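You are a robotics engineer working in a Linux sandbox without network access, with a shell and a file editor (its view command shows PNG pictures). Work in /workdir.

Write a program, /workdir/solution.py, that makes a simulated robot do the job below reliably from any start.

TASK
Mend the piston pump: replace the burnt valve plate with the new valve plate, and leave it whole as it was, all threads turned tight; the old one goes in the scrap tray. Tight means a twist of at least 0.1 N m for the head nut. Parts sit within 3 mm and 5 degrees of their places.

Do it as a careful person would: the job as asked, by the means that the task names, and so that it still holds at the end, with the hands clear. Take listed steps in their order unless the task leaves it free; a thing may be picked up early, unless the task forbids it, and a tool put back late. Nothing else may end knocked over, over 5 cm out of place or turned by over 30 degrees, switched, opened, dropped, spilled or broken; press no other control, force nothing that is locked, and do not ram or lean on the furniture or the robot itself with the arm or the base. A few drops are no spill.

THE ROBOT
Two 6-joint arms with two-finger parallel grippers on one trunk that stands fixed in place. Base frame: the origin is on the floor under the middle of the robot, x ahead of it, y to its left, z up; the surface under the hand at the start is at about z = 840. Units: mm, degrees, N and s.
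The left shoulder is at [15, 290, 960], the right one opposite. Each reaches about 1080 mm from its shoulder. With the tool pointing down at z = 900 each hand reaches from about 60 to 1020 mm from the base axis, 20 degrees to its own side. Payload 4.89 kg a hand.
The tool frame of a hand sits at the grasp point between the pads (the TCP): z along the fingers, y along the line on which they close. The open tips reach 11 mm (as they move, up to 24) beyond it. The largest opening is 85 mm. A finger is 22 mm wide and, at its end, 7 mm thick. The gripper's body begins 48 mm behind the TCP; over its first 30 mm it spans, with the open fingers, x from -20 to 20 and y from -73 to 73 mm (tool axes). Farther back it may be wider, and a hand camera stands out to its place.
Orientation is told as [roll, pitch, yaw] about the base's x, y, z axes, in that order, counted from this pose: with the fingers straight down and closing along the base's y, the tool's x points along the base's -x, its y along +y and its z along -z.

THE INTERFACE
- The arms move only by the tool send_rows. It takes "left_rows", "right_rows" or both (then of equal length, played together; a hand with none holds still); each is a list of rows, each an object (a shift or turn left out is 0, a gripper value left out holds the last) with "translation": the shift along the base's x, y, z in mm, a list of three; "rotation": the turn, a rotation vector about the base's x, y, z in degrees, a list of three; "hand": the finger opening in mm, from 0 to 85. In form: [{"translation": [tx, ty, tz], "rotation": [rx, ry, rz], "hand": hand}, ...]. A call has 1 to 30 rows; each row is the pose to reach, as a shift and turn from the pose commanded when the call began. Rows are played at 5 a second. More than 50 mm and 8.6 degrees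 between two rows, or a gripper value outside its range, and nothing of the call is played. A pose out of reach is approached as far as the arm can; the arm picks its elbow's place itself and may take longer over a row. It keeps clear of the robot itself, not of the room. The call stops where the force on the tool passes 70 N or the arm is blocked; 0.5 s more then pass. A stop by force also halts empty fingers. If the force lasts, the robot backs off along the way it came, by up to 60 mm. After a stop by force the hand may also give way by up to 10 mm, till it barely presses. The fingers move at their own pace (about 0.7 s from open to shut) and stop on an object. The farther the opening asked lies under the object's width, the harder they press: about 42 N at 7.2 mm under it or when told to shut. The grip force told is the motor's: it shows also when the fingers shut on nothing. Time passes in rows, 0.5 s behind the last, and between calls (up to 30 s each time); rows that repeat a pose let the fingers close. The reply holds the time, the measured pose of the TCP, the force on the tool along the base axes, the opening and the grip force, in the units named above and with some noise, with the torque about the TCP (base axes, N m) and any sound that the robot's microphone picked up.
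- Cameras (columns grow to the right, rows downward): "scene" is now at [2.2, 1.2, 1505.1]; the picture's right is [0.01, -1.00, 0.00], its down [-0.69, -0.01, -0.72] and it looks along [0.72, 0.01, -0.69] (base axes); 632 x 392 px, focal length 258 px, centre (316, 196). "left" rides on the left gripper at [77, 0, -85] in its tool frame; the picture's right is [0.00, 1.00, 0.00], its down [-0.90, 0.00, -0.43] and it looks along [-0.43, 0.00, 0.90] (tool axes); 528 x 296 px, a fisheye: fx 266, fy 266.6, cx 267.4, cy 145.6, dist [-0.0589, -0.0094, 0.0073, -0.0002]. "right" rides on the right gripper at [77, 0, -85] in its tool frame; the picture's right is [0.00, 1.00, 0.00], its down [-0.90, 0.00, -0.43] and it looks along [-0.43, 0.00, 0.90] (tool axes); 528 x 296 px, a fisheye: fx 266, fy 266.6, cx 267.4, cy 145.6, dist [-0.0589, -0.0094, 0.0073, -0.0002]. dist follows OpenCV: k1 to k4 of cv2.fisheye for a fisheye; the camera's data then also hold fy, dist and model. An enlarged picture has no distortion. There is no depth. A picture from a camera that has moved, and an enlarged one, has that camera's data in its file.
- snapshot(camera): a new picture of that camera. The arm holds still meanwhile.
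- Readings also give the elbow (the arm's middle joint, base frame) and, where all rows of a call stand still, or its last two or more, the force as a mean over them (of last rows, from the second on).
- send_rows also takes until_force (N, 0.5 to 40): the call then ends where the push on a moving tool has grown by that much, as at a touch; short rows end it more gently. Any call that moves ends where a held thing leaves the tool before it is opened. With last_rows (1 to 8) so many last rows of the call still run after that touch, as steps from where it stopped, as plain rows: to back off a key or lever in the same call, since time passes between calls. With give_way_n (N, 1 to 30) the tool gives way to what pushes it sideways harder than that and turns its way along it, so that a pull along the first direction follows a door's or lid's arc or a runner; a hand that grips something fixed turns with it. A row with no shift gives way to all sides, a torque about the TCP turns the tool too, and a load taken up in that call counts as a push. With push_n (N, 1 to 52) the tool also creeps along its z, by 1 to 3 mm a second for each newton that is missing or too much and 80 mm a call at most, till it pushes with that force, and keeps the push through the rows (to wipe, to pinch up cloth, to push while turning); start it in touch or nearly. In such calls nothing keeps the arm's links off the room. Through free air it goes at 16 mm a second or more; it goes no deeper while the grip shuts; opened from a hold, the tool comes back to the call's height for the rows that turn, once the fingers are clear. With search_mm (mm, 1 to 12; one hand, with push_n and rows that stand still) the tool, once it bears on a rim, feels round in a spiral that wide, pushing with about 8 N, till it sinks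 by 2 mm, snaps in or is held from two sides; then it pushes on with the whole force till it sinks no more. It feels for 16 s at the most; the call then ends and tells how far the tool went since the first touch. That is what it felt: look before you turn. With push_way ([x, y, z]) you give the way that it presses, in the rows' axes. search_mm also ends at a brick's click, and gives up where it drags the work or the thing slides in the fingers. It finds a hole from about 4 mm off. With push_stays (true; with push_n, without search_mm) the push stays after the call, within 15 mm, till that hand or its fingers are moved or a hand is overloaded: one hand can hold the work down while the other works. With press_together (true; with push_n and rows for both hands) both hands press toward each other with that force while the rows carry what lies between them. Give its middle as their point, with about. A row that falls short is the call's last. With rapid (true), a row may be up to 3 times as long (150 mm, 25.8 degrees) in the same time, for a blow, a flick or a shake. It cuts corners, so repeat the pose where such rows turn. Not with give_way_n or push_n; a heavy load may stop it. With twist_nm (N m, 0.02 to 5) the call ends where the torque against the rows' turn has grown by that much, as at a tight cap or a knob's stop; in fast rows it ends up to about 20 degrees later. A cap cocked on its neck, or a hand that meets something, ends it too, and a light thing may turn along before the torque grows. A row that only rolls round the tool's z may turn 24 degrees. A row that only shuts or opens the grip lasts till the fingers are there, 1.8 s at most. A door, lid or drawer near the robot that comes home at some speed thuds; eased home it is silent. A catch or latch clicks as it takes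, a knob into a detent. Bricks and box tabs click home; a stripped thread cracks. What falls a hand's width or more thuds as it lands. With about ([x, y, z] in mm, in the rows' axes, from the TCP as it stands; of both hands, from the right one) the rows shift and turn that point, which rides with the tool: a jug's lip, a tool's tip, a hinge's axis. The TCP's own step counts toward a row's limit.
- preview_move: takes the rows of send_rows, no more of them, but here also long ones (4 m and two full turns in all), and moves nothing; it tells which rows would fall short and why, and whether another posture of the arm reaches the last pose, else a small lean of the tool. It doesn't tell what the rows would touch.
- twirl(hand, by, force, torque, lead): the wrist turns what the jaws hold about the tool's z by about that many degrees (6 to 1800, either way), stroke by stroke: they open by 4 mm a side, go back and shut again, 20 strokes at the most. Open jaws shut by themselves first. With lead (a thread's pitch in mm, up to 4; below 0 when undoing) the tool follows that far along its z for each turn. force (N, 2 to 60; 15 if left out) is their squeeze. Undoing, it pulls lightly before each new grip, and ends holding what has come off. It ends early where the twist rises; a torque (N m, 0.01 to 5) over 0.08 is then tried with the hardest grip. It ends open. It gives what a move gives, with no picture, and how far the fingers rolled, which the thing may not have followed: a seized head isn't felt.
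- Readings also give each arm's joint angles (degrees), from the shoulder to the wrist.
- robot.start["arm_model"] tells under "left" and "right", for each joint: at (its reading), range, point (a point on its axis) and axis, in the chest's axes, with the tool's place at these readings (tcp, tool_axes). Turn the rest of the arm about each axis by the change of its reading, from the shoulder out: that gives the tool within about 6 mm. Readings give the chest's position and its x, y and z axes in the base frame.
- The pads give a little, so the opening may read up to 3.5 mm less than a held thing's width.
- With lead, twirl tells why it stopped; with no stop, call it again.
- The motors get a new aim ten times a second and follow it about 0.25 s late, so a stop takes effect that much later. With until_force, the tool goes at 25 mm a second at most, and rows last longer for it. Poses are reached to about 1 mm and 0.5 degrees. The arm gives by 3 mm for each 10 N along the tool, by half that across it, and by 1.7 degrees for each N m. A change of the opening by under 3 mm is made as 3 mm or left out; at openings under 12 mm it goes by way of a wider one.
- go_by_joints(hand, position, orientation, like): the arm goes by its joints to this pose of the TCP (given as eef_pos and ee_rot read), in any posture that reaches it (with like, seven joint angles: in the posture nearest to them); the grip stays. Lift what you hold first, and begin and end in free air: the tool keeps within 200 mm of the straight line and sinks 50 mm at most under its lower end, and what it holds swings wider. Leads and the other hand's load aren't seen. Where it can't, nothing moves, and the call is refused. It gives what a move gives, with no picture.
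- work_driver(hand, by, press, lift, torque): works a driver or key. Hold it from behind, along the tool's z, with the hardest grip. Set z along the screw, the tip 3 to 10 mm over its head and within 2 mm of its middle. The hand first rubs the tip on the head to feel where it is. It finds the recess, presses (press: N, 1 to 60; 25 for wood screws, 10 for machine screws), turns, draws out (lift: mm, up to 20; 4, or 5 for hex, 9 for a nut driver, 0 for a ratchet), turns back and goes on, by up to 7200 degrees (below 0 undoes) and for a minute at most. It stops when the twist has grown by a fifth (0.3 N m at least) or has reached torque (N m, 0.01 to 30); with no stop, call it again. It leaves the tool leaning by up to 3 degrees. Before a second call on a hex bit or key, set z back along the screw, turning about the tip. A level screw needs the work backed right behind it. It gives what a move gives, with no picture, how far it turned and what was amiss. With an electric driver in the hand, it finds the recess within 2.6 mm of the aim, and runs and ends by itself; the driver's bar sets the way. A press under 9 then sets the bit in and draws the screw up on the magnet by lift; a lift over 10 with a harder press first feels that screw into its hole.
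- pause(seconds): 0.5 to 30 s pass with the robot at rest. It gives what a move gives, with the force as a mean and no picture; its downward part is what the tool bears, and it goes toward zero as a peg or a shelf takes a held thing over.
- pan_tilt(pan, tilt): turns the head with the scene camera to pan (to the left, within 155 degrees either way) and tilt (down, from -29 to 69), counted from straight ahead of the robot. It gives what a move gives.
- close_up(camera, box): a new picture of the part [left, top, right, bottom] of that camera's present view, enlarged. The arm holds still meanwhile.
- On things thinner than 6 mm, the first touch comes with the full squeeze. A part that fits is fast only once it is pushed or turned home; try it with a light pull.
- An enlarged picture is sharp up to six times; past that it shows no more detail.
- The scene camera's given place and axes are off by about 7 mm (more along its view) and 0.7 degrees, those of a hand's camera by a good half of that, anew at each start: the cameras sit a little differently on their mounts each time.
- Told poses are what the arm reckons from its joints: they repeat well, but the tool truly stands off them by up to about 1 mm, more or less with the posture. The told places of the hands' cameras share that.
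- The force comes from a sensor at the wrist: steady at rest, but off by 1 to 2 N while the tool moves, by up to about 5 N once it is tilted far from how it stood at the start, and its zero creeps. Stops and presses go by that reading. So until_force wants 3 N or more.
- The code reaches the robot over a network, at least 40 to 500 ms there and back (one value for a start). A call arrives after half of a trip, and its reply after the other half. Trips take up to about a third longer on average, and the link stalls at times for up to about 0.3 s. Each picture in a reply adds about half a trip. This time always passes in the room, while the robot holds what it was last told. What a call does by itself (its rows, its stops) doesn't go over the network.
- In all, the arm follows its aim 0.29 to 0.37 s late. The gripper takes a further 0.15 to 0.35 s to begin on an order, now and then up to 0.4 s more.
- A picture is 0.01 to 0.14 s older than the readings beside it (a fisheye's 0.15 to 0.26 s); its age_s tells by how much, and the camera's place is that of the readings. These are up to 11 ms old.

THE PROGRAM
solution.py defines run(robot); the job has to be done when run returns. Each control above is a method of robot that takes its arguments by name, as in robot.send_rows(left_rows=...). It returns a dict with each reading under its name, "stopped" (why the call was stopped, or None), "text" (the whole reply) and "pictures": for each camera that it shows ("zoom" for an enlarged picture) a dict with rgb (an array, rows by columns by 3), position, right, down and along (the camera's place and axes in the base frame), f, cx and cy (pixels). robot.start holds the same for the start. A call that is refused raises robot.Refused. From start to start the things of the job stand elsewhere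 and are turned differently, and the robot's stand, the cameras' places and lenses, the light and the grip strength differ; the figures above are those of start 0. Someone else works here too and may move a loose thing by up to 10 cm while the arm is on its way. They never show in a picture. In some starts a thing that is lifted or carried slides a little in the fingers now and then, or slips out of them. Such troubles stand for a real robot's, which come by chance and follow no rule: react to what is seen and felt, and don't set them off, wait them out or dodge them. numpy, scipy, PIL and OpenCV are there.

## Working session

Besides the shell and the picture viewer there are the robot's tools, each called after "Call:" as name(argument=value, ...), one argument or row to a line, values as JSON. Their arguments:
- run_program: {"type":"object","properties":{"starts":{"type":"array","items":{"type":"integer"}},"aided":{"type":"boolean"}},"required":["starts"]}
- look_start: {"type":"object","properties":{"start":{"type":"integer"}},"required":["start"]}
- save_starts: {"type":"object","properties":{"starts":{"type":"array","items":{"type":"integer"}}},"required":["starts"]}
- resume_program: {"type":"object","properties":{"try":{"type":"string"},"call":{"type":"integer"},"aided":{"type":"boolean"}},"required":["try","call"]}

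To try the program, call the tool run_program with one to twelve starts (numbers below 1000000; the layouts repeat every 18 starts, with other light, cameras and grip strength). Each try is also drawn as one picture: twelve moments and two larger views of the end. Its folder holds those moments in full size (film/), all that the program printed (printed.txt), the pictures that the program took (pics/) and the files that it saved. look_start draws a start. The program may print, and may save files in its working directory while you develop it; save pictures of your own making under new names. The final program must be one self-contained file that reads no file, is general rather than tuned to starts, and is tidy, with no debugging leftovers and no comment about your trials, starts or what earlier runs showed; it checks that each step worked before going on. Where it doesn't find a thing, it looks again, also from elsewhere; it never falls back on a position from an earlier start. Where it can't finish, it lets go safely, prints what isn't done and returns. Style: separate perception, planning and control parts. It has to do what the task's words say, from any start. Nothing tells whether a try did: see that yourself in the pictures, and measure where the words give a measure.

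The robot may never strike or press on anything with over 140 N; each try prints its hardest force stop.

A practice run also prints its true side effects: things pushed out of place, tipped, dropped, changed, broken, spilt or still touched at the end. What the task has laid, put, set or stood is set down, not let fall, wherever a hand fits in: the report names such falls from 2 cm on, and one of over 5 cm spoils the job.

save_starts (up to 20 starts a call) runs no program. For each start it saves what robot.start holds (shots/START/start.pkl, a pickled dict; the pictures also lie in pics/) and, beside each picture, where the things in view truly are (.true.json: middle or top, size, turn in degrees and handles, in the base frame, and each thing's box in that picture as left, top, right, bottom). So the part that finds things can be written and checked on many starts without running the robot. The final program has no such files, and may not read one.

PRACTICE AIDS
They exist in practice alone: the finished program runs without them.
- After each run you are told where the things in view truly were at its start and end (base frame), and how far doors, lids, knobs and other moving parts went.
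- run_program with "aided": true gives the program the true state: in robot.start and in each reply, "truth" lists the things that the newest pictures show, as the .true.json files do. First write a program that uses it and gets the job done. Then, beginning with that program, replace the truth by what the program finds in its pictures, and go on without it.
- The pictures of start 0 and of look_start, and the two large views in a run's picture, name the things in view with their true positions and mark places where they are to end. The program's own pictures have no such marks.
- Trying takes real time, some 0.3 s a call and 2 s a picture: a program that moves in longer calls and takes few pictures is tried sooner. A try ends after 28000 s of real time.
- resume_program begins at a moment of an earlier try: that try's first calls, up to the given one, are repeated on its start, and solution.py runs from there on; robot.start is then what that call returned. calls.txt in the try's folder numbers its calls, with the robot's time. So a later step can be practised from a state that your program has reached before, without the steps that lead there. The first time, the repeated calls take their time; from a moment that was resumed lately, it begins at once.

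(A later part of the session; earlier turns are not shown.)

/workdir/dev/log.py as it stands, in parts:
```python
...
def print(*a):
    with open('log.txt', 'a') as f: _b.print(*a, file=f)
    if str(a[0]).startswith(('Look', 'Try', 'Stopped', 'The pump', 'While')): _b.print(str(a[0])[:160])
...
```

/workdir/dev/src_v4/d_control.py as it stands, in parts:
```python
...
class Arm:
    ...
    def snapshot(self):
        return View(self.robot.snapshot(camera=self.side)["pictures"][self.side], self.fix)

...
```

Call:
run_program(
  starts=[720,721,722,723,724,725,726,727,728,729,730,733],
)

```text
start 720: the program ran to its end; ended at 1158 s after 382 calls; force stops 0; side effects: none; picture: runs/063_start720/film.png
truly, at the start (base frame, mm): valve plate middle [935.0, -65.0, 857.0], turned -164.0 degrees; pad head middle [725.0, -100.0, 1000.0], turned 180.0 degrees; head nut middle [697.0, -134.0, 1015.0], turned 180.0 degrees; head nut middle [753.0, -134.0, 1015.0], turned 180.0 degrees; head nut middle [759.0, -72.0, 1015.0], turned 180.0 degrees; head nut middle [691.0, -72.0, 1015.0], turned 180.0 degrees; burnt valve plate middle [725.0, -100.0, 983.0], turned 180.0 degrees; scrap top [542.0, -25.0, 846.0], turned 180.0 degrees; scrap tray middle [542.0, -25.0, 856.0], turned 180.0 degrees; vice jaw middle [260.0, -90.0, 910.0], slid to 0.0 (shut 0.0, open 80.0); piston pump leaflet middle [760.0, -375.0, 947.0], turned 178.0 degrees; vice screw bar middle [185.0, -90.0, 886.0], turned to 0.0 degrees (shut 0.0, open 200.0)
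truly, at the end (base frame, mm): valve plate middle [725.0, -100.0, 983.0], turned 180.0 degrees; pad head middle [725.0, -100.0, 1000.0], turned 180.0 degrees; head nut middle [697.0, -134.0, 1015.0], turned 63.0 degrees; head nut middle [753.0, -134.0, 1015.0], turned 91.0 degrees; head nut middle [759.0, -72.0, 1015.0], turned 95.0 degrees; head nut middle [691.0, -72.0, 1015.0], turned 99.0 degrees; burnt valve plate middle [541.0, -26.0, 861.0], turned -164.0 degrees; scrap top [542.0, -25.0, 846.0], turned 180.0 degrees
truly, parts that move: vice jaw slides from 0 (shut) to 80 (open) mm: 0 at the start, 0 to 0 on the way, 0 at the end; vice screw bar turns from 0 (shut) to 200 (open) degrees: 0 at the start, 0 to 0 on the way, 0 at the end; spare ring pliers grip turns from 0 (shut) to 9 (open) degrees: -0 at the start, -0 to -0 on the way, -0 at the end; left carton flap turns from 0 (shut) to 190 (open) degrees: 100 at the start, 100 to 100 on the way, 100 at the end
Looking for the head: stopped in row 5 (right hand): the held thing left the tool; the commanded pose is now the measured one.
Looking for the head nut: stopped in row 16 (right hand): the held thing left the tool; the commanded pose is now the measured one.
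A head nut is tight at 0.18 N m.
A head nut is tight at 0.18 N m.
A head nut is tight at 0.16 N m.
A head nut is tight at 0.17 N m.
The pump is mended.

start 721: the program ran to its end; ended at 1100 s after 348 calls; force stops 0; side effects: none; picture: runs/063_start721/film.png
truly, at the start (base frame, mm): valve plate middle [892.0, 67.0, 857.0], turned 78.0 degrees; pad head middle [725.0, 0.0, 1000.0], turned 180.0 degrees; head nut middle [697.0, -34.0, 1015.0], turned 180.0 degrees; head nut middle [753.0, -34.0, 1015.0], turned 180.0 degrees; head nut middle [759.0, 28.0, 1015.0], turned 180.0 degrees; head nut middle [691.0, 28.0, 1015.0], turned 180.0 degrees; burnt valve plate middle [725.0, 0.0, 983.0], turned 180.0 degrees; scrap top [542.0, 75.0, 846.0], turned 180.0 degrees; piston pump leaflet middle [772.0, -228.0, 947.0], turned -168.0 degrees; vice jaw middle [260.0, 10.0, 910.0], slid to 0.0 (shut 0.0, open 80.0)
truly, at the end (base frame, mm): valve plate middle [724.0, 0.0, 983.0], turned -180.0 degrees; pad head middle [725.0, -1.0, 1000.0], turned 180.0 degrees; head nut middle [697.0, -34.0, 1015.0], turned 113.0 degrees; head nut middle [753.0, -34.0, 1015.0], turned 56.0 degrees; head nut middle [759.0, 28.0, 1015.0], turned 58.0 degrees; head nut middle [691.0, 28.0, 1015.0], turned 119.0 degrees; burnt valve plate middle [544.0, 78.0, 861.0], turned 158.0 degrees; scrap top [542.0, 75.0, 846.0], turned 180.0 degrees; left carton flap middle [613.0, -775.0, 1081.0], turned to 100.0 degrees (shut 0.0, open 190.0)
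truly, parts that move: vice jaw slides from 0 (shut) to 80 (open) mm: 0 at the start, 0 to 0 on the way, 0 at the end; left carton flap turns from 0 (shut) to 190 (open) degrees: 100 at the start, 100 to 100 on the way, 100 at the end; spare ring pliers grip turns from 0 (shut) to 9 (open) degrees: -0 at the start, -0 to -0 on the way, -0 at the end; vice screw bar turns from 0 (shut) to 200 (open) degrees: 0 at the start, 0 to 0 on the way, 0 at the end
A head nut is tight at 0.18 N m.
A head nut is tight at 0.20 N m.
A head nut is tight at 0.14 N m.
A head nut is tight at 0.16 N m.
The pump is mended.

start 722: the program ran to its end; ended at 1484 s after 521 calls; force stops 0; side effects: none; picture: runs/063_start722/film.png
truly, at the start (base frame, mm): valve plate middle [896.0, -17.0, 857.0], turned 178.0 degrees; pad head middle [725.0, 0.0, 1000.0], turned 180.0 degrees; head nut middle [697.0, -34.0, 1015.0], turned -180.0 degrees; head nut middle [753.0, -34.0, 1015.0], turned -180.0 degrees; head nut middle [759.0, 28.0, 1015.0], turned -180.0 degrees; head nut middle [691.0, 28.0, 1015.0], turned -180.0 degrees; burnt valve plate middle [725.0, 0.0, 983.0], turned -180.0 degrees; scrap top [542.0, 75.0, 846.0], turned 180.0 degrees; vice jaw middle [260.0, 10.0, 910.0], slid to 0.0 (shut 0.0, open 80.0)
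truly, at the end (base frame, mm): valve plate middle [725.0, 0.0, 983.0], turned 180.0 degrees; pad head middle [726.0, 0.0, 1000.0], turned 180.0 degrees; head nut middle [697.0, -34.0, 1015.0], turned 108.0 degrees; head nut middle [753.0, -34.0, 1015.0], turned 59.0 degrees; head nut middle [759.0, 28.0, 1015.0], turned 59.0 degrees; head nut middle [691.0, 28.0, 1015.0], turned 120.0 degrees; burnt valve plate middle [540.0, 77.0, 861.0], turned 158.0 degrees; scrap top [542.0, 75.0, 846.0], turned 180.0 degrees; left carton flap middle [613.0, -775.0, 1081.0], turned to 100.0 degrees (shut 0.0, open 190.0)
truly, parts that move: vice jaw slides from 0 (shut) to 80 (open) mm: 0 at the start, 0 to 0 on the way, 0 at the end; left carton flap turns from 0 (shut) to 190 (open) degrees: 100 at the start, 100 to 100 on the way, 100 at the end; spare ring pliers grip turns from 0 (shut) to 9 (open) degrees: -0 at the start, -0 to -0 on the way, -0 at the end; vice screw bar turns from 0 (shut) to 200 (open) degrees: 0 at the start, 0 to 0 on the way, 0 at the end
Looking for the head nut: stopped in row 6 (left hand): the held thing left the tool; the commanded pose is now the measured one.
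Looking for the head nut: stopped in row 4 (left hand): the held thing left the tool; the commanded pose is now the measured one.
A head nut is tight at 0.16 N m.
Looking for the head nut: stopped in row 18 (left hand): the held thing left the tool; the commanded pose is now the measured one.
A head nut is tight at 0.16 N m.
A head nut is tight at 0.18 N m.
A head nut is tight at 0.18 N m.
The pump is mended.

start 723: the program ran to its end; ended at 1111 s after 363 calls; force stops 0; side effects: none; picture: runs/063_start723/film.png
truly, at the start (base frame, mm): valve plate middle [941.0, -49.0, 857.0], turned 92.0 degrees; pad head middle [725.0, -100.0, 1000.0], turned 180.0 degrees; head nut middle [697.0, -134.0, 1015.0], turned 180.0 degrees; head nut middle [753.0, -134.0, 1015.0], turned 180.0 degrees; head nut middle [759.0, -72.0, 1015.0], turned 180.0 degrees; head nut middle [691.0, -72.0, 1015.0], turned 180.0 degrees; burnt valve plate middle [725.0, -100.0, 983.0], turned 180.0 degrees; scrap top [542.0, -25.0, 846.0], turned 180.0 degrees; vice jaw middle [260.0, -90.0, 910.0], slid to 0.0 (shut 0.0, open 80.0); scrap tray middle [542.0, -25.0, 856.0], turned 180.0 degrees
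truly, at the end (base frame, mm): valve plate middle [724.0, -100.0, 983.0], turned -180.0 degrees; pad head middle [725.0, -100.0, 1000.0], turned 180.0 degrees; head nut middle [697.0, -134.0, 1015.0], turned 30.0 degrees; head nut middle [753.0, -134.0, 1015.0], turned 90.0 degrees; head nut middle [759.0, -72.0, 1015.0], turned 94.0 degrees; head nut middle [691.0, -72.0, 1015.0], turned 101.0 degrees; burnt valve plate middle [543.0, -25.0, 861.0], turned -165.0 degrees; scrap top [542.0, -25.0, 846.0], turned 180.0 degrees
truly, parts that move: vice jaw slides from 0 (shut) to 80 (open) mm: 0 at the start, 0 to 0 on the way, 0 at the end; spare ring pliers grip turns from 0 (shut) to 9 (open) degrees: -0 at the start, -0 to -0 on the way, -0 at the end; vice screw bar turns from 0 (shut) to 200 (open) degrees: 0 at the start, 0 to 0 on the way, 0 at the end; left carton flap turns from 0 (shut) to 190 (open) degrees: 100 at the start, 100 to 100 on the way, 100 at the end
A head nut is tight at 0.18 N m.
A head nut is tight at 0.16 N m.
A head nut is tight at 0.16 N m.
A head nut is tight at 0.16 N m.
The pump is mended.

start 724: the program ran to its end; ended at 1254 s after 404 calls; force stops 0; side effects: none; picture: runs/063_start724/film.png
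truly, at the start (base frame, mm): valve plate middle [908.0, -38.0, 857.0], turned 76.0 degrees; pad head middle [725.0, -100.0, 1000.0], turned 180.0 degrees; head nut middle [697.0, -134.0, 1015.0], turned 180.0 degrees; head nut middle [753.0, -134.0, 1015.0], turned 180.0 degrees; head nut middle [759.0, -72.0, 1015.0], turned 180.0 degrees; head nut middle [691.0, -72.0, 1015.0], turned 180.0 degrees; burnt valve plate middle [725.0, -100.0, 983.0], turned 180.0 degrees; scrap top [542.0, -25.0, 846.0], turned 180.0 degrees; vice jaw middle [260.0, -90.0, 910.0], slid to 0.0 (shut 0.0, open 80.0)
truly, at the end (base frame, mm): valve plate middle [724.0, -100.0, 983.0], turned 180.0 degrees; pad head middle [724.0, -100.0, 1000.0], turned 180.0 degrees; head nut middle [697.0, -134.0, 1015.0], turned 32.0 degrees; head nut middle [753.0, -134.0, 1015.0], turned -88.0 degrees; head nut middle [759.0, -72.0, 1015.0], turned 33.0 degrees; head nut middle [691.0, -72.0, 1015.0], turned 97.0 degrees; burnt valve plate middle [544.0, -26.0, 861.0], turned -165.0 degrees; scrap top [542.0, -25.0, 846.0], turned 180.0 degrees
truly, parts that move: vice jaw slides from 0 (shut) to 80 (open) mm: 0 at the start, 0 to 0 on the way, 0 at the end; spare ring pliers grip turns from 0 (shut) to 9 (open) degrees: -0 at the start, -0 to -0 on the way, -0 at the end; vice screw bar turns from 0 (shut) to 200 (open) degrees: 0 at the start, 0 to 0 on the way, 0 at the end
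Trying again: a head nut does not get tight.
A head nut is tight at 0.18 N m.
A head nut is tight at 0.18 N m.
A head nut is tight at 0.15 N m.
A head nut is tight at 0.17 N m.
The pump is mended.

start 725: the program ran to its end; ended at 641 s after 167 calls; force stops 0; side effects: none; picture: runs/063_start725/film.png
truly, at the start (base frame, mm): valve plate middle [903.0, -64.0, 857.0], turned -22.0 degrees; pad head middle [725.0, -100.0, 1000.0], turned 180.0 degrees; head nut middle [697.0, -134.0, 1015.0], turned 180.0 degrees; head nut middle [753.0, -134.0, 1015.0], turned 180.0 degrees; head nut middle [759.0, -72.0, 1015.0], turned 180.0 degrees; head nut middle [691.0, -72.0, 1015.0], turned 180.0 degrees; burnt valve plate middle [725.0, -100.0, 983.0], turned 180.0 degrees; scrap top [542.0, -25.0, 846.0], turned 180.0 degrees; vice jaw middle [260.0, -90.0, 910.0], slid to 0.0 (shut 0.0, open 80.0)
truly, at the end (base frame, mm): valve plate middle [726.0, -100.0, 983.0], turned -180.0 degrees; oil baffle middle [531.0, -166.0, 847.0], turned -165.0 degrees; pad head middle [366.0, -526.0, 868.0], turned 105.0 degrees; head nut middle [486.0, -405.0, 849.0], turned -105.0 degrees; head nut middle [371.0, -280.0, 849.0], turned -105.0 degrees; head nut middle [440.0, -220.0, 849.0], turned -105.0 degrees; head nut middle [366.0, -340.0, 849.0], turned -105.0 degrees; burnt valve plate middle [544.0, -26.0, 861.0], turned -165.0 degrees; scrap top [542.0, -25.0, 846.0], turned 180.0 degrees
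truly, parts that move: vice jaw slides from 0 (shut) to 80 (open) mm: 0 at the start, 0 to 0 on the way, 0 at the end; spare ring pliers grip turns from 0 (shut) to 9 (open) degrees: -0 at the start, -0 to -0 on the way, -0 at the end; vice screw bar turns from 0 (shut) to 200 (open) degrees: 0 at the start, 0 to 0 on the way, 0 at the end; left carton flap turns from 0 (shut) to 190 (open) degrees: 100 at the start, 100 to 100 on the way, 100 at the end
Looking for the oil baffle: stopped in row 3 (right hand): the held thing left the tool; the commanded pose is now the measured one.
Stopped: stopped in row 1 (right hand): the held thing left the tool; the commanded pose is now the measured one. Not done: fit the oil baffle; fit the head; screw on the head nut; screw on the head nut; screw on the head nut; screw on the head nut; inspect the work.

start 726: the program ran to its end; ended at 1113 s after 366 calls; force stops 0; side effects: none; picture: runs/063_start726/film.png
truly, at the start (base frame, mm): valve plate middle [911.0, -34.0, 857.0], turned -131.0 degrees; pad head middle [725.0, -100.0, 1000.0], turned 180.0 degrees; head nut middle [697.0, -134.0, 1015.0], turned -180.0 degrees; head nut middle [753.0, -134.0, 1015.0], turned -180.0 degrees; head nut middle [759.0, -72.0, 1015.0], turned -180.0 degrees; head nut middle [691.0, -72.0, 1015.0], turned -180.0 degrees; burnt valve plate middle [725.0, -100.0, 983.0], turned -180.0 degrees; scrap top [542.0, -25.0, 846.0], turned 180.0 degrees; vice jaw middle [260.0, -90.0, 910.0], slid to 0.0 (shut 0.0, open 80.0)
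truly, at the end (base frame, mm): valve plate middle [724.0, -100.0, 983.0], turned 180.0 degrees; pad head middle [726.0, -100.0, 1000.0], turned 180.0 degrees; head nut middle [697.0, -134.0, 1015.0], turned 31.0 degrees; head nut middle [753.0, -134.0, 1015.0], turned 32.0 degrees; head nut middle [759.0, -72.0, 1015.0], turned 97.0 degrees; head nut middle [691.0, -72.0, 1015.0], turned 44.0 degrees; burnt valve plate middle [544.0, -27.0, 861.0], turned -165.0 degrees; scrap top [542.0, -25.0, 846.0], turned -180.0 degrees
truly, parts that move: vice jaw slides from 0 (shut) to 80 (open) mm: 0 at the start, 0 to 0 on the way, 0 at the end; spare ring pliers grip turns from 0 (shut) to 9 (open) degrees: -0 at the start, -0 to -0 on the way, -0 at the end; vice screw bar turns from 0 (shut) to 200 (open) degrees: 0 at the start, 0 to 0 on the way, 0 at the end; left carton flap turns from 0 (shut) to 190 (open) degrees: 100 at the start, 100 to 100 on the way, 100 at the end
A head nut is tight at 0.16 N m.
A head nut is tight at 0.14 N m.
A head nut is tight at 0.14 N m.
A head nut is tight at 0.19 N m.
The pump is mended.

start 727: the program ran to its end; ended at 1113 s after 363 calls; force stops 0; side effects: none; picture: runs/063_start727/film.png
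truly, at the start (base frame, mm): valve plate middle [900.0, -37.0, 857.0], turned -90.0 degrees; pad head middle [725.0, -100.0, 1000.0], turned 180.0 degrees; head nut middle [697.0, -134.0, 1015.0], turned 180.0 degrees; head nut middle [753.0, -134.0, 1015.0], turned 180.0 degrees; head nut middle [759.0, -72.0, 1015.0], turned 180.0 degrees; head nut middle [691.0, -72.0, 1015.0], turned 180.0 degrees; burnt valve plate middle [725.0, -100.0, 983.0], turned 180.0 degrees; scrap top [542.0, -25.0, 846.0], turned 180.0 degrees; vice jaw middle [260.0, -90.0, 910.0], slid to 0.0 (shut 0.0, open 80.0)
truly, at the end (base frame, mm): valve plate middle [725.0, -100.0, 983.0], turned 179.0 degrees; pad head middle [724.0, -100.0, 1000.0], turned 180.0 degrees; head nut middle [697.0, -134.0, 1015.0], turned 92.0 degrees; head nut middle [753.0, -134.0, 1015.0], turned 30.0 degrees; head nut middle [759.0, -72.0, 1015.0], turned 34.0 degrees; head nut middle [691.0, -72.0, 1015.0], turned 104.0 degrees; burnt valve plate middle [544.0, -23.0, 861.0], turned -164.0 degrees; scrap top [542.0, -25.0, 846.0], turned 180.0 degrees
truly, parts that move: vice jaw slides from 0 (shut) to 80 (open) mm: 0 at the start, 0 to 0 on the way, 0 at the end; spare ring pliers grip turns from 0 (shut) to 9 (open) degrees: -0 at the start, -0 to -0 on the way, -0 at the end; vice screw bar turns from 0 (shut) to 200 (open) degrees: 0 at the start, 0 to 0 on the way, 0 at the end; left carton flap turns from 0 (shut) to 190 (open) degrees: 100 at the start, 100 to 100 on the way, 100 at the end
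Looking for the head: stopped in row 7 (right hand): the held thing left the tool; the commanded pose is now the measured one.
A head nut is tight at 0.17 N m.
A head nut is tight at 0.17 N m.
A head nut is tight at 0.15 N m.
Looking for the head nut: stopped in row 18 (right hand): the held thing left the tool; the commanded pose is now the measured one.
A head nut is tight at 0.18 N m.
The pump is mended.

start 728: the program ran to its end; ended at 1146 s after 347 calls; force stops 0; side effects: none; picture: runs/063_start728/film.png
truly, at the start (base frame, mm): valve plate middle [787.0, 34.0, 857.0], turned -3.0 degrees; pad head middle [775.0, -100.0, 1000.0], turned 180.0 degrees; head nut middle [747.0, -134.0, 1015.0], turned 180.0 degrees; head nut middle [803.0, -134.0, 1015.0], turned 180.0 degrees; head nut middle [809.0, -72.0, 1015.0], turned 180.0 degrees; head nut middle [741.0, -72.0, 1015.0], turned 180.0 degrees; burnt valve plate middle [775.0, -100.0, 983.0], turned 180.0 degrees; scrap top [592.0, -25.0, 846.0], turned 180.0 degrees; vice jaw middle [310.0, -90.0, 910.0], slid to 0.0 (shut 0.0, open 80.0); scrap tray middle [592.0, -25.0, 856.0], turned 180.0 degrees; vice screw bar middle [235.0, -90.0, 886.0], turned to 0.0 degrees (shut 0.0, open 200.0)
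truly, at the end (base frame, mm): valve plate middle [775.0, -100.0, 983.0], turned 180.0 degrees; pad head middle [775.0, -100.0, 1000.0], turned 180.0 degrees; head nut middle [747.0, -134.0, 1015.0], turned 87.0 degrees; head nut middle [803.0, -134.0, 1015.0], turned 17.0 degrees; head nut middle [809.0, -72.0, 1015.0], turned 90.0 degrees; head nut middle [741.0, -72.0, 1015.0], turned 37.0 degrees; burnt valve plate middle [592.0, -25.0, 861.0], turned -166.0 degrees; scrap top [592.0, -25.0, 846.0], turned 180.0 degrees
truly, parts that move: vice jaw slides from 0 (shut) to 80 (open) mm: 0 at the start, 0 to 0 on the way, 0 at the end; vice screw bar turns from 0 (shut) to 200 (open) degrees: 0 at the start, 0 to 0 on the way, 0 at the end; spare ring pliers grip turns from 0 (shut) to 9 (open) degrees: -0 at the start, -0 to -0 on the way, -0 at the end; left carton flap turns from 0 (shut) to 190 (open) degrees: 100 at the start, 100 to 100 on the way, 100 at the end
A head nut is tight at 0.16 N m.
A head nut is tight at 0.17 N m.
A head nut is tight at 0.19 N m.
A head nut is tight at 0.21 N m.
The pump is mended.

start 729: the program ran to its end; ended at 1106 s after 345 calls; force stops 0; side effects: none; picture: runs/063_start729/film.png
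truly, at the start (base frame, mm): valve plate middle [946.0, -32.0, 857.0], turned 99.0 degrees; pad head middle [725.0, -100.0, 1000.0], turned 180.0 degrees; head nut middle [697.0, -134.0, 1015.0], turned -180.0 degrees; head nut middle [753.0, -134.0, 1015.0], turned -180.0 degrees; head nut middle [759.0, -72.0, 1015.0], turned -180.0 degrees; head nut middle [691.0, -72.0, 1015.0], turned -180.0 degrees; burnt valve plate middle [725.0, -100.0, 983.0], turned -180.0 degrees; scrap top [542.0, -25.0, 846.0], turned 180.0 degrees; vice jaw middle [260.0, -90.0, 910.0], slid to 0.0 (shut 0.0, open 80.0)
truly, at the end (base frame, mm): valve plate middle [726.0, -100.0, 983.0], turned 180.0 degrees; pad head middle [725.0, -100.0, 1000.0], turned 180.0 degrees; head nut middle [697.0, -134.0, 1015.0], turned 29.0 degrees; head nut middle [753.0, -134.0, 1015.0], turned 32.0 degrees; head nut middle [759.0, -72.0, 1015.0], turned 34.0 degrees; head nut middle [691.0, -72.0, 1015.0], turned 41.0 degrees; burnt valve plate middle [536.0, -26.0, 861.0], turned -165.0 degrees; scrap top [542.0, -25.0, 846.0], turned 180.0 degrees
truly, parts that move: vice jaw slides from 0 (shut) to 80 (open) mm: 0 at the start, 0 to 0 on the way, 0 at the end; spare ring pliers grip turns from 0 (shut) to 9 (open) degrees: -0 at the start, -0 to -0 on the way, -0 at the end; vice screw bar turns from 0 (shut) to 200 (open) degrees: 0 at the start, 0 to 0 on the way, 0 at the end
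A head nut is tight at 0.17 N m.
A head nut is tight at 0.18 N m.
A head nut is tight at 0.17 N m.
A head nut is tight at 0.17 N m.
The pump is mended.

start 730: the program ran to its end; ended at 1116 s after 404 calls; force stops 0; side effects: none; picture: runs/063_start730/film.png
truly, at the start (base frame, mm): valve plate middle [885.0, 11.0, 857.0], turned -58.0 degrees; pad head middle [725.0, 0.0, 1000.0], turned 180.0 degrees; head nut middle [697.0, -34.0, 1015.0], turned -180.0 degrees; head nut middle [753.0, -34.0, 1015.0], turned -180.0 degrees; head nut middle [759.0, 28.0, 1015.0], turned -180.0 degrees; head nut middle [691.0, 28.0, 1015.0], turned -180.0 degrees; burnt valve plate middle [725.0, 0.0, 983.0], turned -180.0 degrees; scrap top [542.0, 75.0, 846.0], turned 180.0 degrees; vice jaw middle [260.0, 10.0, 910.0], slid to 0.0 (shut 0.0, open 80.0); scrap tray middle [542.0, 75.0, 856.0], turned 180.0 degrees; vice screw bar middle [185.0, 10.0, 886.0], turned to 0.0 degrees (shut 0.0, open 200.0)
truly, at the end (base frame, mm): valve plate middle [724.0, 0.0, 983.0], turned 180.0 degrees; pad head middle [725.0, 0.0, 1000.0], turned 179.0 degrees; head nut middle [697.0, -34.0, 1015.0], turned 112.0 degrees; head nut middle [753.0, -34.0, 1015.0], turned 58.0 degrees; head nut middle [759.0, 28.0, 1015.0], turned 0.0 degrees; head nut middle [691.0, 28.0, 1015.0], turned 117.0 degrees; burnt valve plate middle [544.0, 78.0, 861.0], turned 158.0 degrees; scrap top [542.0, 75.0, 846.0], turned 180.0 degrees; left carton flap middle [613.0, -775.0, 1081.0], turned to 100.0 degrees (shut 0.0, open 190.0)
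truly, parts that move: vice jaw slides from 0 (shut) to 80 (open) mm: 0 at the start, 0 to 0 on the way, 0 at the end; vice screw bar turns from 0 (shut) to 200 (open) degrees: 0 at the start, 0 to 0 on the way, 0 at the end; left carton flap turns from 0 (shut) to 190 (open) degrees: 100 at the start, 100 to 100 on the way, 100 at the end; spare ring pliers grip turns from 0 (shut) to 9 (open) degrees: -0 at the start, -0 to -0 on the way, -0 at the end
A head nut is tight at 0.14 N m.
A head nut is tight at 0.18 N m.
A head nut is tight at 0.16 N m.
A head nut is tight at 0.16 N m.
The pump is mended.

start 733: the program ran to its end; ended at 1095 s after 353 calls; force stops 0; side effects: none; picture: runs/063_start733/film.png
truly, at the start (base frame, mm): valve plate middle [989.0, 526.0, 857.0], turned -106.0 degrees; pad head middle [795.0, 230.0, 1000.0], turned -135.0 degrees; head nut middle [799.0, 186.0, 1015.0], turned -135.0 degrees; head nut middle [839.0, 226.0, 1015.0], turned -135.0 degrees; head nut middle [799.0, 274.0, 1015.0], turned -135.0 degrees; head nut middle [752.0, 226.0, 1015.0], turned -135.0 degrees; burnt valve plate middle [795.0, 230.0, 983.0], turned -135.0 degrees; scrap top [613.0, 153.0, 846.0], turned -135.0 degrees; vice jaw middle [459.0, -92.0, 910.0], slid to 0.0 (shut 0.0, open 80.0); vice screw bar middle [406.0, -145.0, 886.0], turned to 0.0 degrees (shut 0.0, open 200.0)
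truly, at the end (base frame, mm): valve plate middle [795.0, 229.0, 983.0], turned -135.0 degrees; pad head middle [795.0, 229.0, 1000.0], turned -135.0 degrees; head nut middle [799.0, 186.0, 1015.0], turned 127.0 degrees; head nut middle [839.0, 226.0, 1015.0], turned 73.0 degrees; head nut middle [799.0, 274.0, 1015.0], turned 77.0 degrees; head nut middle [752.0, 226.0, 1015.0], turned 16.0 degrees; burnt valve plate middle [612.0, 156.0, 861.0], turned 176.0 degrees; scrap top [613.0, 153.0, 846.0], turned -135.0 degrees
truly, parts that move: vice jaw slides from 0 (shut) to 80 (open) mm: 0 at the start, 0 to 0 on the way, 0 at the end; vice screw bar turns from 0 (shut) to 200 (open) degrees: 0 at the start, 0 to 0 on the way, 0 at the end; spare ring pliers grip turns from 0 (shut) to 9 (open) degrees: -0 at the start, -0 to -0 on the way, -0 at the end
A head nut is tight at 0.19 N m.
A head nut is tight at 0.17 N m.
A head nut is tight at 0.17 N m.
A head nut is tight at 0.18 N m.
The pump is mended.
```

```bash
cd /workdir && ls runs/063_start725 runs/063_start725/pics | tail -40 && tail -22 runs/063_start725/calls.txt | cut -c1-400; cat dev/br.py; cat dev/log.py
```

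```text
000_scene.json
000_scene.png
005_scene.json
005_scene.png
007_zoom.json
007_zoom.png
010_zoom.json
010_zoom.png
013_zoom.json
013_zoom.png
015_zoom.json
015_zoom.png
017_zoom.json
017_zoom.png
020_zoom.json
020_zoom.png
023_zoom.json
023_zoom.png
031_right.json
031_right.png
032_zoom.json
032_zoom.png
037_zoom.json
037_zoom.png
042_right.json
042_right.png
158_right.json
158_right.png
171_right.json
171_right.png
173_right.json
173_right.png
174_zoom.json
174_zoom.png
178_zoom.json
178_zoom.png
193_zoom.json
193_zoom.png
205_zoom.json
205_zoom.png
146 580.9 s send_rows
147 586.4 s send_rows
148 590.9 s send_rows
149 592.8 s send_rows
150 593.1 s close_up
151 597.3 s send_rows
152 599.1 s send_rows
153 600.8 s send_rows
154 604.8 s send_rows
155 610.0 s send_rows
156 612.7 s send_rows
157 616.6 s send_rows
158 618.7 s send_rows
159 622.1 s send_rows
160 623.8 s send_rows
161 624.1 s close_up
162 628.3 s send_rows
163 630.7 s send_rows
164 632.8 s send_rows
165 633.7 s send_rows
166 635.8 s send_rows
167 640.6 s send_rows
import sys,re
L=open(f'/workdir/runs/{sys.argv[1]}/log.txt').read().split('\n');a,b=int(sys.argv[2]),int(sys.argv[3]);n=0;allm=len(sys.argv)>4
R=lambda s:re.sub(r'-?\d+\.\d+',lambda m:str(round(float(m.group()))),s).replace(', ',',')
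for l in L:
    m=re.match(r'(\d+) ',l)
    if m: n=int(m.group(1))
    if not a<=n<=b or 'find_nuts' in l or 'snapshot' in l or l.startswith('      T'): continue
    if 'close_up' in l: who=l.split()[2].split('<')[-1];continue
    if 'measure_nut' in l:
        r=l.split('->')[1].rsplit(' ',1)[0]
        if 'None' not in r or who!='search': print(n,'   M',who,R(r).replace(',0,0]',']'))
        continue
    if m:
        w=l.split()
        if not allm and w[3].startswith('move') and 'stopped' not in l: continue
        br=re.findall(r'\[.*?\]',l)
        print(n,w[2],w[3],R(br[0]),R(br[1]),'F',R(br[2]),l.split(' w ')[1].split('real')[0][:50].strip()) if len(br)>2 else None
    else: print(l[:90])
# ---- dev logging ----
import time as _time, builtins as _b
def print(*a):
    with open('log.txt', 'a') as f: _b.print(*a, file=f)
    if str(a[0]).startswith(('Look', 'Try', 'Stopped', 'The pump', 'While')): _b.print(str(a[0])[:160])
class _Log:
    def __init__(s, r): s._r = r; s.start = r.start; s.Refused = r.Refused; s.n = 0; s.truth = r.start.get('truth'); s.t0 = _time.time()
    def __getattr__(s, name):
        f = getattr(s._r, name)
        def call(**kw):
            import sys
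            fr = sys._getframe(1); who = []
            while fr:
                if fr.f_code.co_name not in ('_send', 'send', 'play', '<genexpr>', 'glide', 'run', '_run', '<module>', '_run_code', '_run_module_as_main'): who.append(fr.f_code.co_name)
                fr = fr.f_back
            r = f(**kw); s.n += 1
            if r.get('truth'): s.truth = r['truth']
            w = '<'.join(who[:3])
            if name == 'send_rows':
                k = 'left' if 'left_rows' in kw else 'right'
                st = (r['stopped'] or '')
                st = 'TWIST' if 'torque grew' in st else 'TOUCH' if 'changed by as much' in st else st[:200]
                ex = {a: b for a, b in r.items() if not a.startswith(('left', 'right', 'chest', 'head', 'pictures', 'stopped')) and a not in ('t', 'text', 'truth')}
                print(s.n, r['t'], k[0], w, len(kw[k + '_rows']), r[k + '_eef_pos'], r[k + '_ee_rot'], 'F', r[k + '_ft_force'], 'Tz', r[k + '_torque'][2], 'w', r[k + '_width'], round(r[k + '_grip_force']), st, ex or '', 'real', round(_time.time() - s.t0))
            else:
                print(s.n, name, w, kw, 'real', round(_time.time() - s.t0))
            return r
        return call
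def _truth(robot, *names):
    for t in robot.truth or []:
        if any(n in t['name'] for n in names): print('      T', [v for k, v in t.items() if k not in ('box', 'size')])
def _spy(name):
    f = globals()[name]
    def g(*a, **k):
        t = _time.time(); r = f(*a, **k)
        def sh(v):
            if isinstance(v, (tuple, list)): return [sh(x) for x in v]
            return np.round(v, 2).tolist() if isinstance(v, (np.ndarray, float)) else 'K%d' % v.tipped if isinstance(v, Kind) else v
        print('   ', name, [sh(x) for x in a[1:] if isinstance(x, (np.ndarray, float, int))], '->', sh(r), '%.1fs' % (_time.time() - t)); return r
    globals()[name] = g
for _n in ('find_pump', 'find_tray', 'measure_disc', 'measure_fallen', 'calibrate', 'measure_nut', 'find_nuts'): _spy(_n)
```

```bash
cd /workdir && sed -n 165,290p runs/063_start724/calls.txt | cut -c1-220
```

```text
165 586.0 s send_rows
166 589.1 s send_rows
167 591.7 s send_rows
168 594.0 s send_rows
169 595.8 s send_rows
170 599.8 s send_rows
171 601.3 s send_rows
172 601.4 s close_up
173 605.0 s send_rows
174 607.0 s send_rows
175 608.4 s send_rows
176 612.2 s send_rows
177 616.9 s send_rows
178 619.5 s send_rows
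179 622.8 s send_rows
180 624.8 s send_rows
181 629.7 s send_rows
182 631.3 s send_rows
183 631.4 s close_up
184 635.2 s send_rows
185 636.6 s send_rows
186 637.9 s send_rows
187 641.9 s send_rows
188 646.2 s send_rows
189 648.5 s send_rows
190 652.2 s send_rows
191 653.2 s send_rows
192 657.8 s send_rows
193 659.1 s send_rows
194 663.7 s send_rows
195 667.9 s send_rows
196 669.2 s send_rows
197 673.4 s send_rows
198 677.5 s send_rows
199 678.9 s send_rows
200 683.8 s send_rows
201 688.0 s send_rows
202 689.3 s send_rows
203 693.1 s send_rows
204 697.3 s send_rows
205 698.6 s send_rows
206 702.4 s send_rows
207 706.5 s send_rows
208 707.9 s send_rows
209 712.4 s send_rows
210 716.5 s send_rows
211 717.9 s send_rows
212 721.7 s send_rows
213 723.9 s send_rows
214 725.2 s send_rows
215 726.9 s send_rows
216 728.6 s send_rows
217 730.0 s send_rows
218 730.9 s send_rows
219 732.7 s send_rows
220 734.0 s send_rows
221 734.9 s send_rows
222 736.7 s send_rows
223 738.0 s send_rows
224 738.9 s send_rows
225 740.5 s send_rows
226 741.8 s send_rows
227 742.7 s send_rows
228 744.5 s send_rows
229 745.8 s send_rows
230 746.7 s send_rows
231 748.3 s send_rows
232 749.6 s send_rows
233 750.5 s send_rows
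234 752.3 s send_rows
235 753.2 s send_rows
236 760.0 s send_rows
237 762.0 s send_rows
238 763.7 s send_rows
239 765.2 s send_rows
240 768.7 s send_rows
241 776.7 s send_rows
242 784.9 s send_rows
243 793.0 s send_rows
244 801.0 s send_rows
245 808.7 s send_rows
246 816.9 s send_rows
247 824.9 s send_rows
248 826.2 s send_rows
249 828.4 s send_rows
250 831.2 s send_rows
251 834.9 s send_rows
252 835.9 s send_rows
253 839.8 s send_rows
254 841.6 s send_rows
255 845.7 s send_rows
256 849.9 s send_rows
257 851.2 s send_rows
258 856.6 s send_rows
259 860.8 s send_rows
260 862.2 s send_rows
261 866.7 s send_rows
262 870.9 s send_rows
263 872.2 s send_rows
264 877.2 s send_rows
265 881.4 s send_rows
266 882.9 s send_rows
267 886.7 s send_rows
268 890.8 s send_rows
269 892.4 s send_rows
270 897.4 s send_rows
271 901.5 s send_rows
272 902.9 s send_rows
273 906.2 s send_rows
274 907.5 s send_rows
275 908.9 s send_rows
276 910.3 s send_rows
277 911.7 s send_rows
278 913.0 s send_rows
279 914.8 s send_rows
280 920.0 s send_rows
281 921.5 s send_rows
282 921.6 s close_up
283 925.5 s send_rows
284 926.8 s send_rows
285 928.2 s send_rows
286 932.3 s send_rows
287 939.1 s send_rows
288 941.5 s send_rows
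289 943.8 s send_rows
290 947.6 s send_rows
```

View /workdir/runs/063_start725/film.png

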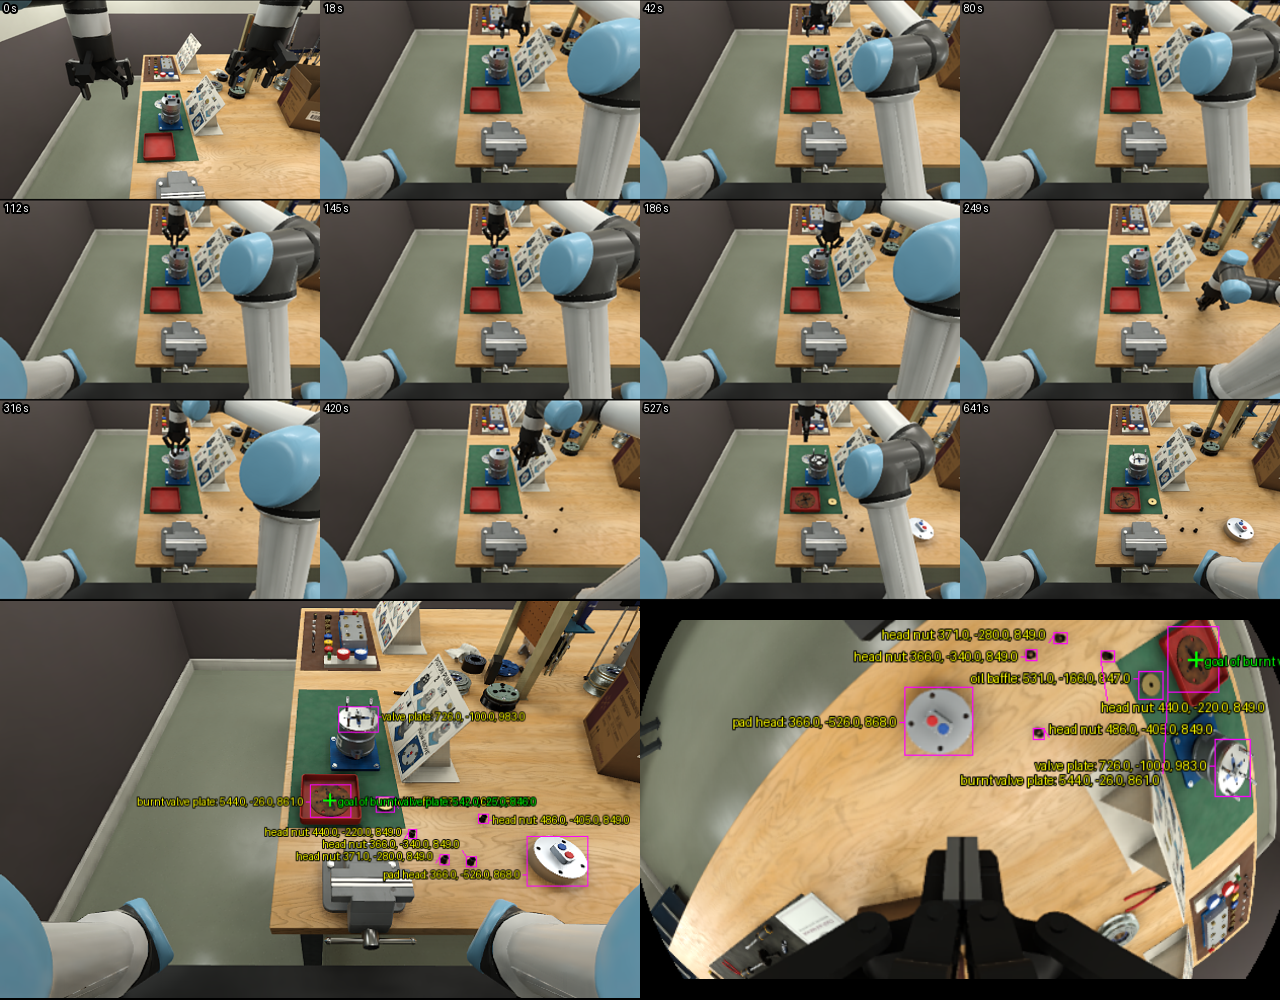

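```bash
cd /workdir && ls runs/063_start724 && cat > solution.py <<'E'
def run(robot):
    s = robot.start
    print({k: s[k] for k in s if k.startswith('right') and 'elbow' not in k and 'joint' not in k}, s.get('stopped'))
    for i in range(2):
        s = robot.pause(seconds=0.5)
        print({k: s[k] for k in s if k.startswith('right') and 'elbow' not in k and 'joint' not in k}, s.get('stopped'))
    s = robot.snapshot(camera='right')
    print([(t['name'], t.get('middle')) for t in s.get('truth', []) if 'baffle' in t['name']])
E
```

```text
calls.txt
film
film.png
pics
printed.txt
solution.py
```

Call:
resume_program(
  try="063_start725",
  call=164,
  aided=true,
)

```text
start 725: the program ran to its end; ended at 636 s after 3 calls; force stops 0; side effects: none; picture: runs/064_start725/film.png
truly, at the start (base frame, mm): valve plate middle [903.0, -64.0, 857.0], turned -22.0 degrees; pad head middle [725.0, -100.0, 1000.0], turned 180.0 degrees; head nut middle [697.0, -134.0, 1015.0], turned 180.0 degrees; head nut middle [753.0, -134.0, 1015.0], turned 180.0 degrees; head nut middle [759.0, -72.0, 1015.0], turned 180.0 degrees; head nut middle [691.0, -72.0, 1015.0], turned 180.0 degrees; burnt valve plate middle [725.0, -100.0, 983.0], turned 180.0 degrees; scrap top [542.0, -25.0, 846.0], turned 180.0 degrees; vice jaw middle [260.0, -90.0, 910.0], slid to 0.0 (shut 0.0, open 80.0)
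truly, at the end (base frame, mm): valve plate middle [726.0, -100.0, 983.0], turned -180.0 degrees; oil baffle middle [531.0, -166.0, 847.0], turned -165.0 degrees; pad head middle [366.0, -526.0, 868.0], turned 105.0 degrees; head nut middle [486.0, -405.0, 849.0], turned -105.0 degrees; head nut middle [371.0, -280.0, 849.0], turned -105.0 degrees; head nut middle [440.0, -220.0, 849.0], turned -105.0 degrees; head nut middle [366.0, -340.0, 849.0], turned -105.0 degrees; burnt valve plate middle [544.0, -26.0, 861.0], turned -165.0 degrees; scrap top [542.0, -25.0, 846.0], turned 180.0 degrees; scrap tray middle [542.0, -25.0, 856.0], turned 180.0 degrees; piston pump leaflet middle [769.0, -302.0, 947.0], turned -179.0 degrees; vice jaw middle [260.0, -90.0, 910.0], slid to 0.0 (shut 0.0, open 80.0); vice screw bar middle [185.0, -90.0, 886.0], turned to 0.0 degrees (shut 0.0, open 200.0)
truly, parts that move: vice jaw slides from 0 (shut) to 80 (open) mm: 0 at the start, 0 to 0 on the way, 0 at the end; spare ring pliers grip turns from 0 (shut) to 9 (open) degrees: -0 at the start, -0 to -0 on the way, -0 at the end; vice screw bar turns from 0 (shut) to 200 (open) degrees: 0 at the start, 0 to 0 on the way, 0 at the end; left carton flap turns from 0 (shut) to 190 (open) degrees: 100 at the start, 100 to 100 on the way, 100 at the end
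{'right_eef_pos': [531.2, -165.7, 889.9], 'right_ee_rot': [0.2, 0.1, 15.2], 'right_ft_force': [0.2, -1.4, -1.6], 'right_torque': [0.21, 0.03, -0.01], 'right_width': 30.8, 'right_grip_force': 0.6} stopped in row 3 (right hand): the held thing left the tool; the commanded pose is now the measured one
{'right_eef_pos': [531.2, -165.7, 889.9], 'right_ee_rot': [0.2, 0.1, 15.2], 'right_ft_force': [0.5, -1.5, -1.7], 'right_mean force': [0.28, -1.45, -1.56], 'right_torque': [0.22, 0.08, 0.0], 'right_width': 0.0, 'right_grip_force': 33.7} None
{'right_eef_pos': [531.2, -165.7, 889.9], 'right_ee_rot': [0.2, 0.1, 15.2], 'right_ft_force': [0.4, -1.4, -1.4], 'right_mean force': [0.31, -1.43, -1.6], 'right_torque': [0.21, 0.07, 0.0], 'right_width': 0.0, 'right_grip_force': 33.8} None
[('oil baffle', None)]
```

```bash
cd /workdir && cat > solution.py <<'E'
def run(robot):
    def show(w, s):
        print(w, s['right_eef_pos'], s['right_ee_rot'], s['right_ft_force'][2], s['right_torque'][2], s['right_width'], s['right_grip_force'], (s.get('stopped') or '')[:70])
    show('start', robot.start)
    show('pause', robot.pause(seconds=0.5))
    for i in range(8):
        show('open', robot.send_rows(right_rows=[{'hand': 19}, {'rotation': [0, 0, 3 if i else 0]}, {'rotation': [0, 0, 3 if i else 0]}]))
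        show('shut', robot.send_rows(right_rows=[{'hand': 0}]))
E
```

```text
(no output)
```

Call:
resume_program(
  try="063_start724",
  call=212,
)

```text
start 724: the program ran to its end; ended at 747 s after 17 calls; force stops 0; side effects: ve nut is still touched; picture: runs/065_start724/film.png
truly, at the start (base frame, mm): valve plate middle [908.0, -38.0, 857.0], turned 76.0 degrees; pad head middle [725.0, -100.0, 1000.0], turned 180.0 degrees; head nut middle [697.0, -134.0, 1015.0], turned 180.0 degrees; head nut middle [753.0, -134.0, 1015.0], turned 180.0 degrees; head nut middle [759.0, -72.0, 1015.0], turned 180.0 degrees; head nut middle [691.0, -72.0, 1015.0], turned 180.0 degrees; burnt valve plate middle [725.0, -100.0, 983.0], turned 180.0 degrees; scrap top [542.0, -25.0, 846.0], turned 180.0 degrees; vice jaw middle [260.0, -90.0, 910.0], slid to 0.0 (shut 0.0, open 80.0)
truly, at the end (base frame, mm): valve plate middle [724.0, -100.0, 983.0], turned 180.0 degrees; pad head middle [724.0, -100.0, 1000.0], turned 180.0 degrees; head nut middle [753.0, -134.0, 1015.0], turned 97.0 degrees; head nut middle [505.0, -351.0, 849.0], turned -105.0 degrees; head nut middle [417.0, -405.0, 849.0], turned -105.0 degrees; burnt valve plate middle [544.0, -26.0, 861.0], turned -165.0 degrees; scrap top [542.0, -25.0, 846.0], turned 180.0 degrees; piston pump leaflet middle [816.0, -355.0, 947.0], turned 160.0 degrees; scrap tray middle [542.0, -25.0, 856.0], turned 180.0 degrees; spare ring pliers grip middle [1021.0, -358.0, 845.0], turned to -0.0 degrees (shut 0.0, open 9.0); spare ring pliers middle [1056.0, -351.0, 845.0], turned 78.0 degrees
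truly, parts that move: vice jaw slides from 0 (shut) to 80 (open) mm: 0 at the start, 0 to 0 on the way, 0 at the end; spare ring pliers grip turns from 0 (shut) to 9 (open) degrees: -0 at the start, -0 to -0 on the way, -0 at the end; vice screw bar turns from 0 (shut) to 200 (open) degrees: 0 at the start, 0 to 0 on the way, 0 at the end
start [753.2, -135.1, 1044.0] [0.2, -0.1, 75.6] -0.7 -0.01 14.8 30.5 stopped in row 17 (right hand): the torque grew by the amount asked; t
pause [753.2, -135.1, 1044.0] [0.2, -0.1, 76.0] -0.3 0.01 14.8 30.8 
open [753.2, -135.1, 1044.1] [0.2, -0.1, 76.0] -0.5 0.0 18.8 0.0 
shut [753.2, -135.1, 1044.1] [0.2, -0.1, 76.0] -0.6 0.01 14.8 30.3 
open [753.2, -135.1, 1044.1] [0.2, -0.1, 79.1] -0.4 0.0 18.8 0.1 
shut [753.2, -135.2, 1044.1] [0.2, -0.1, 79.1] -0.3 0.01 14.8 30.9 
open [753.2, -135.2, 1044.1] [0.2, -0.1, 81.8] -0.4 0.0 19.6 0.0 
shut [753.3, -135.2, 1044.1] [0.2, -0.1, 81.8] -0.2 -0.01 14.4 30.6 
open [753.3, -135.2, 1044.1] [0.2, -0.1, 85.1] -0.2 0.0 19.2 0.0 
shut [753.3, -135.2, 1044.1] [0.2, -0.1, 85.1] 0.0 0.02 14.4 30.7 
open [753.3, -135.2, 1044.1] [0.2, -0.1, 87.7] -0.2 0.0 19.2 0.0 
shut [753.3, -135.2, 1044.1] [0.2, -0.1, 87.7] 0.0 -0.02 13.2 30.8 
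open [753.3, -135.2, 1044.1] [0.2, -0.1, 91.0] 0.1 0.0 19.2 0.1 
shut [753.4, -135.2, 1044.1] [0.2, -0.1, 91.0] 0.3 0.01 12.8 30.4 
open [753.4, -135.2, 1044.1] [0.2, -0.1, 94.0] -0.2 0.02 19.2 0.0 
shut [753.4, -135.2, 1044.2] [0.2, -0.1, 94.0] -0.1 0.01 12.8 30.3 
open [753.4, -135.2, 1044.2] [0.2, -0.1, 96.9] 0.3 0.0 19.2 0.0 
shut [753.5, -135.2, 1044.2] [0.2, -0.1, 96.9] 0.3 0.01 12.8 31.1
```

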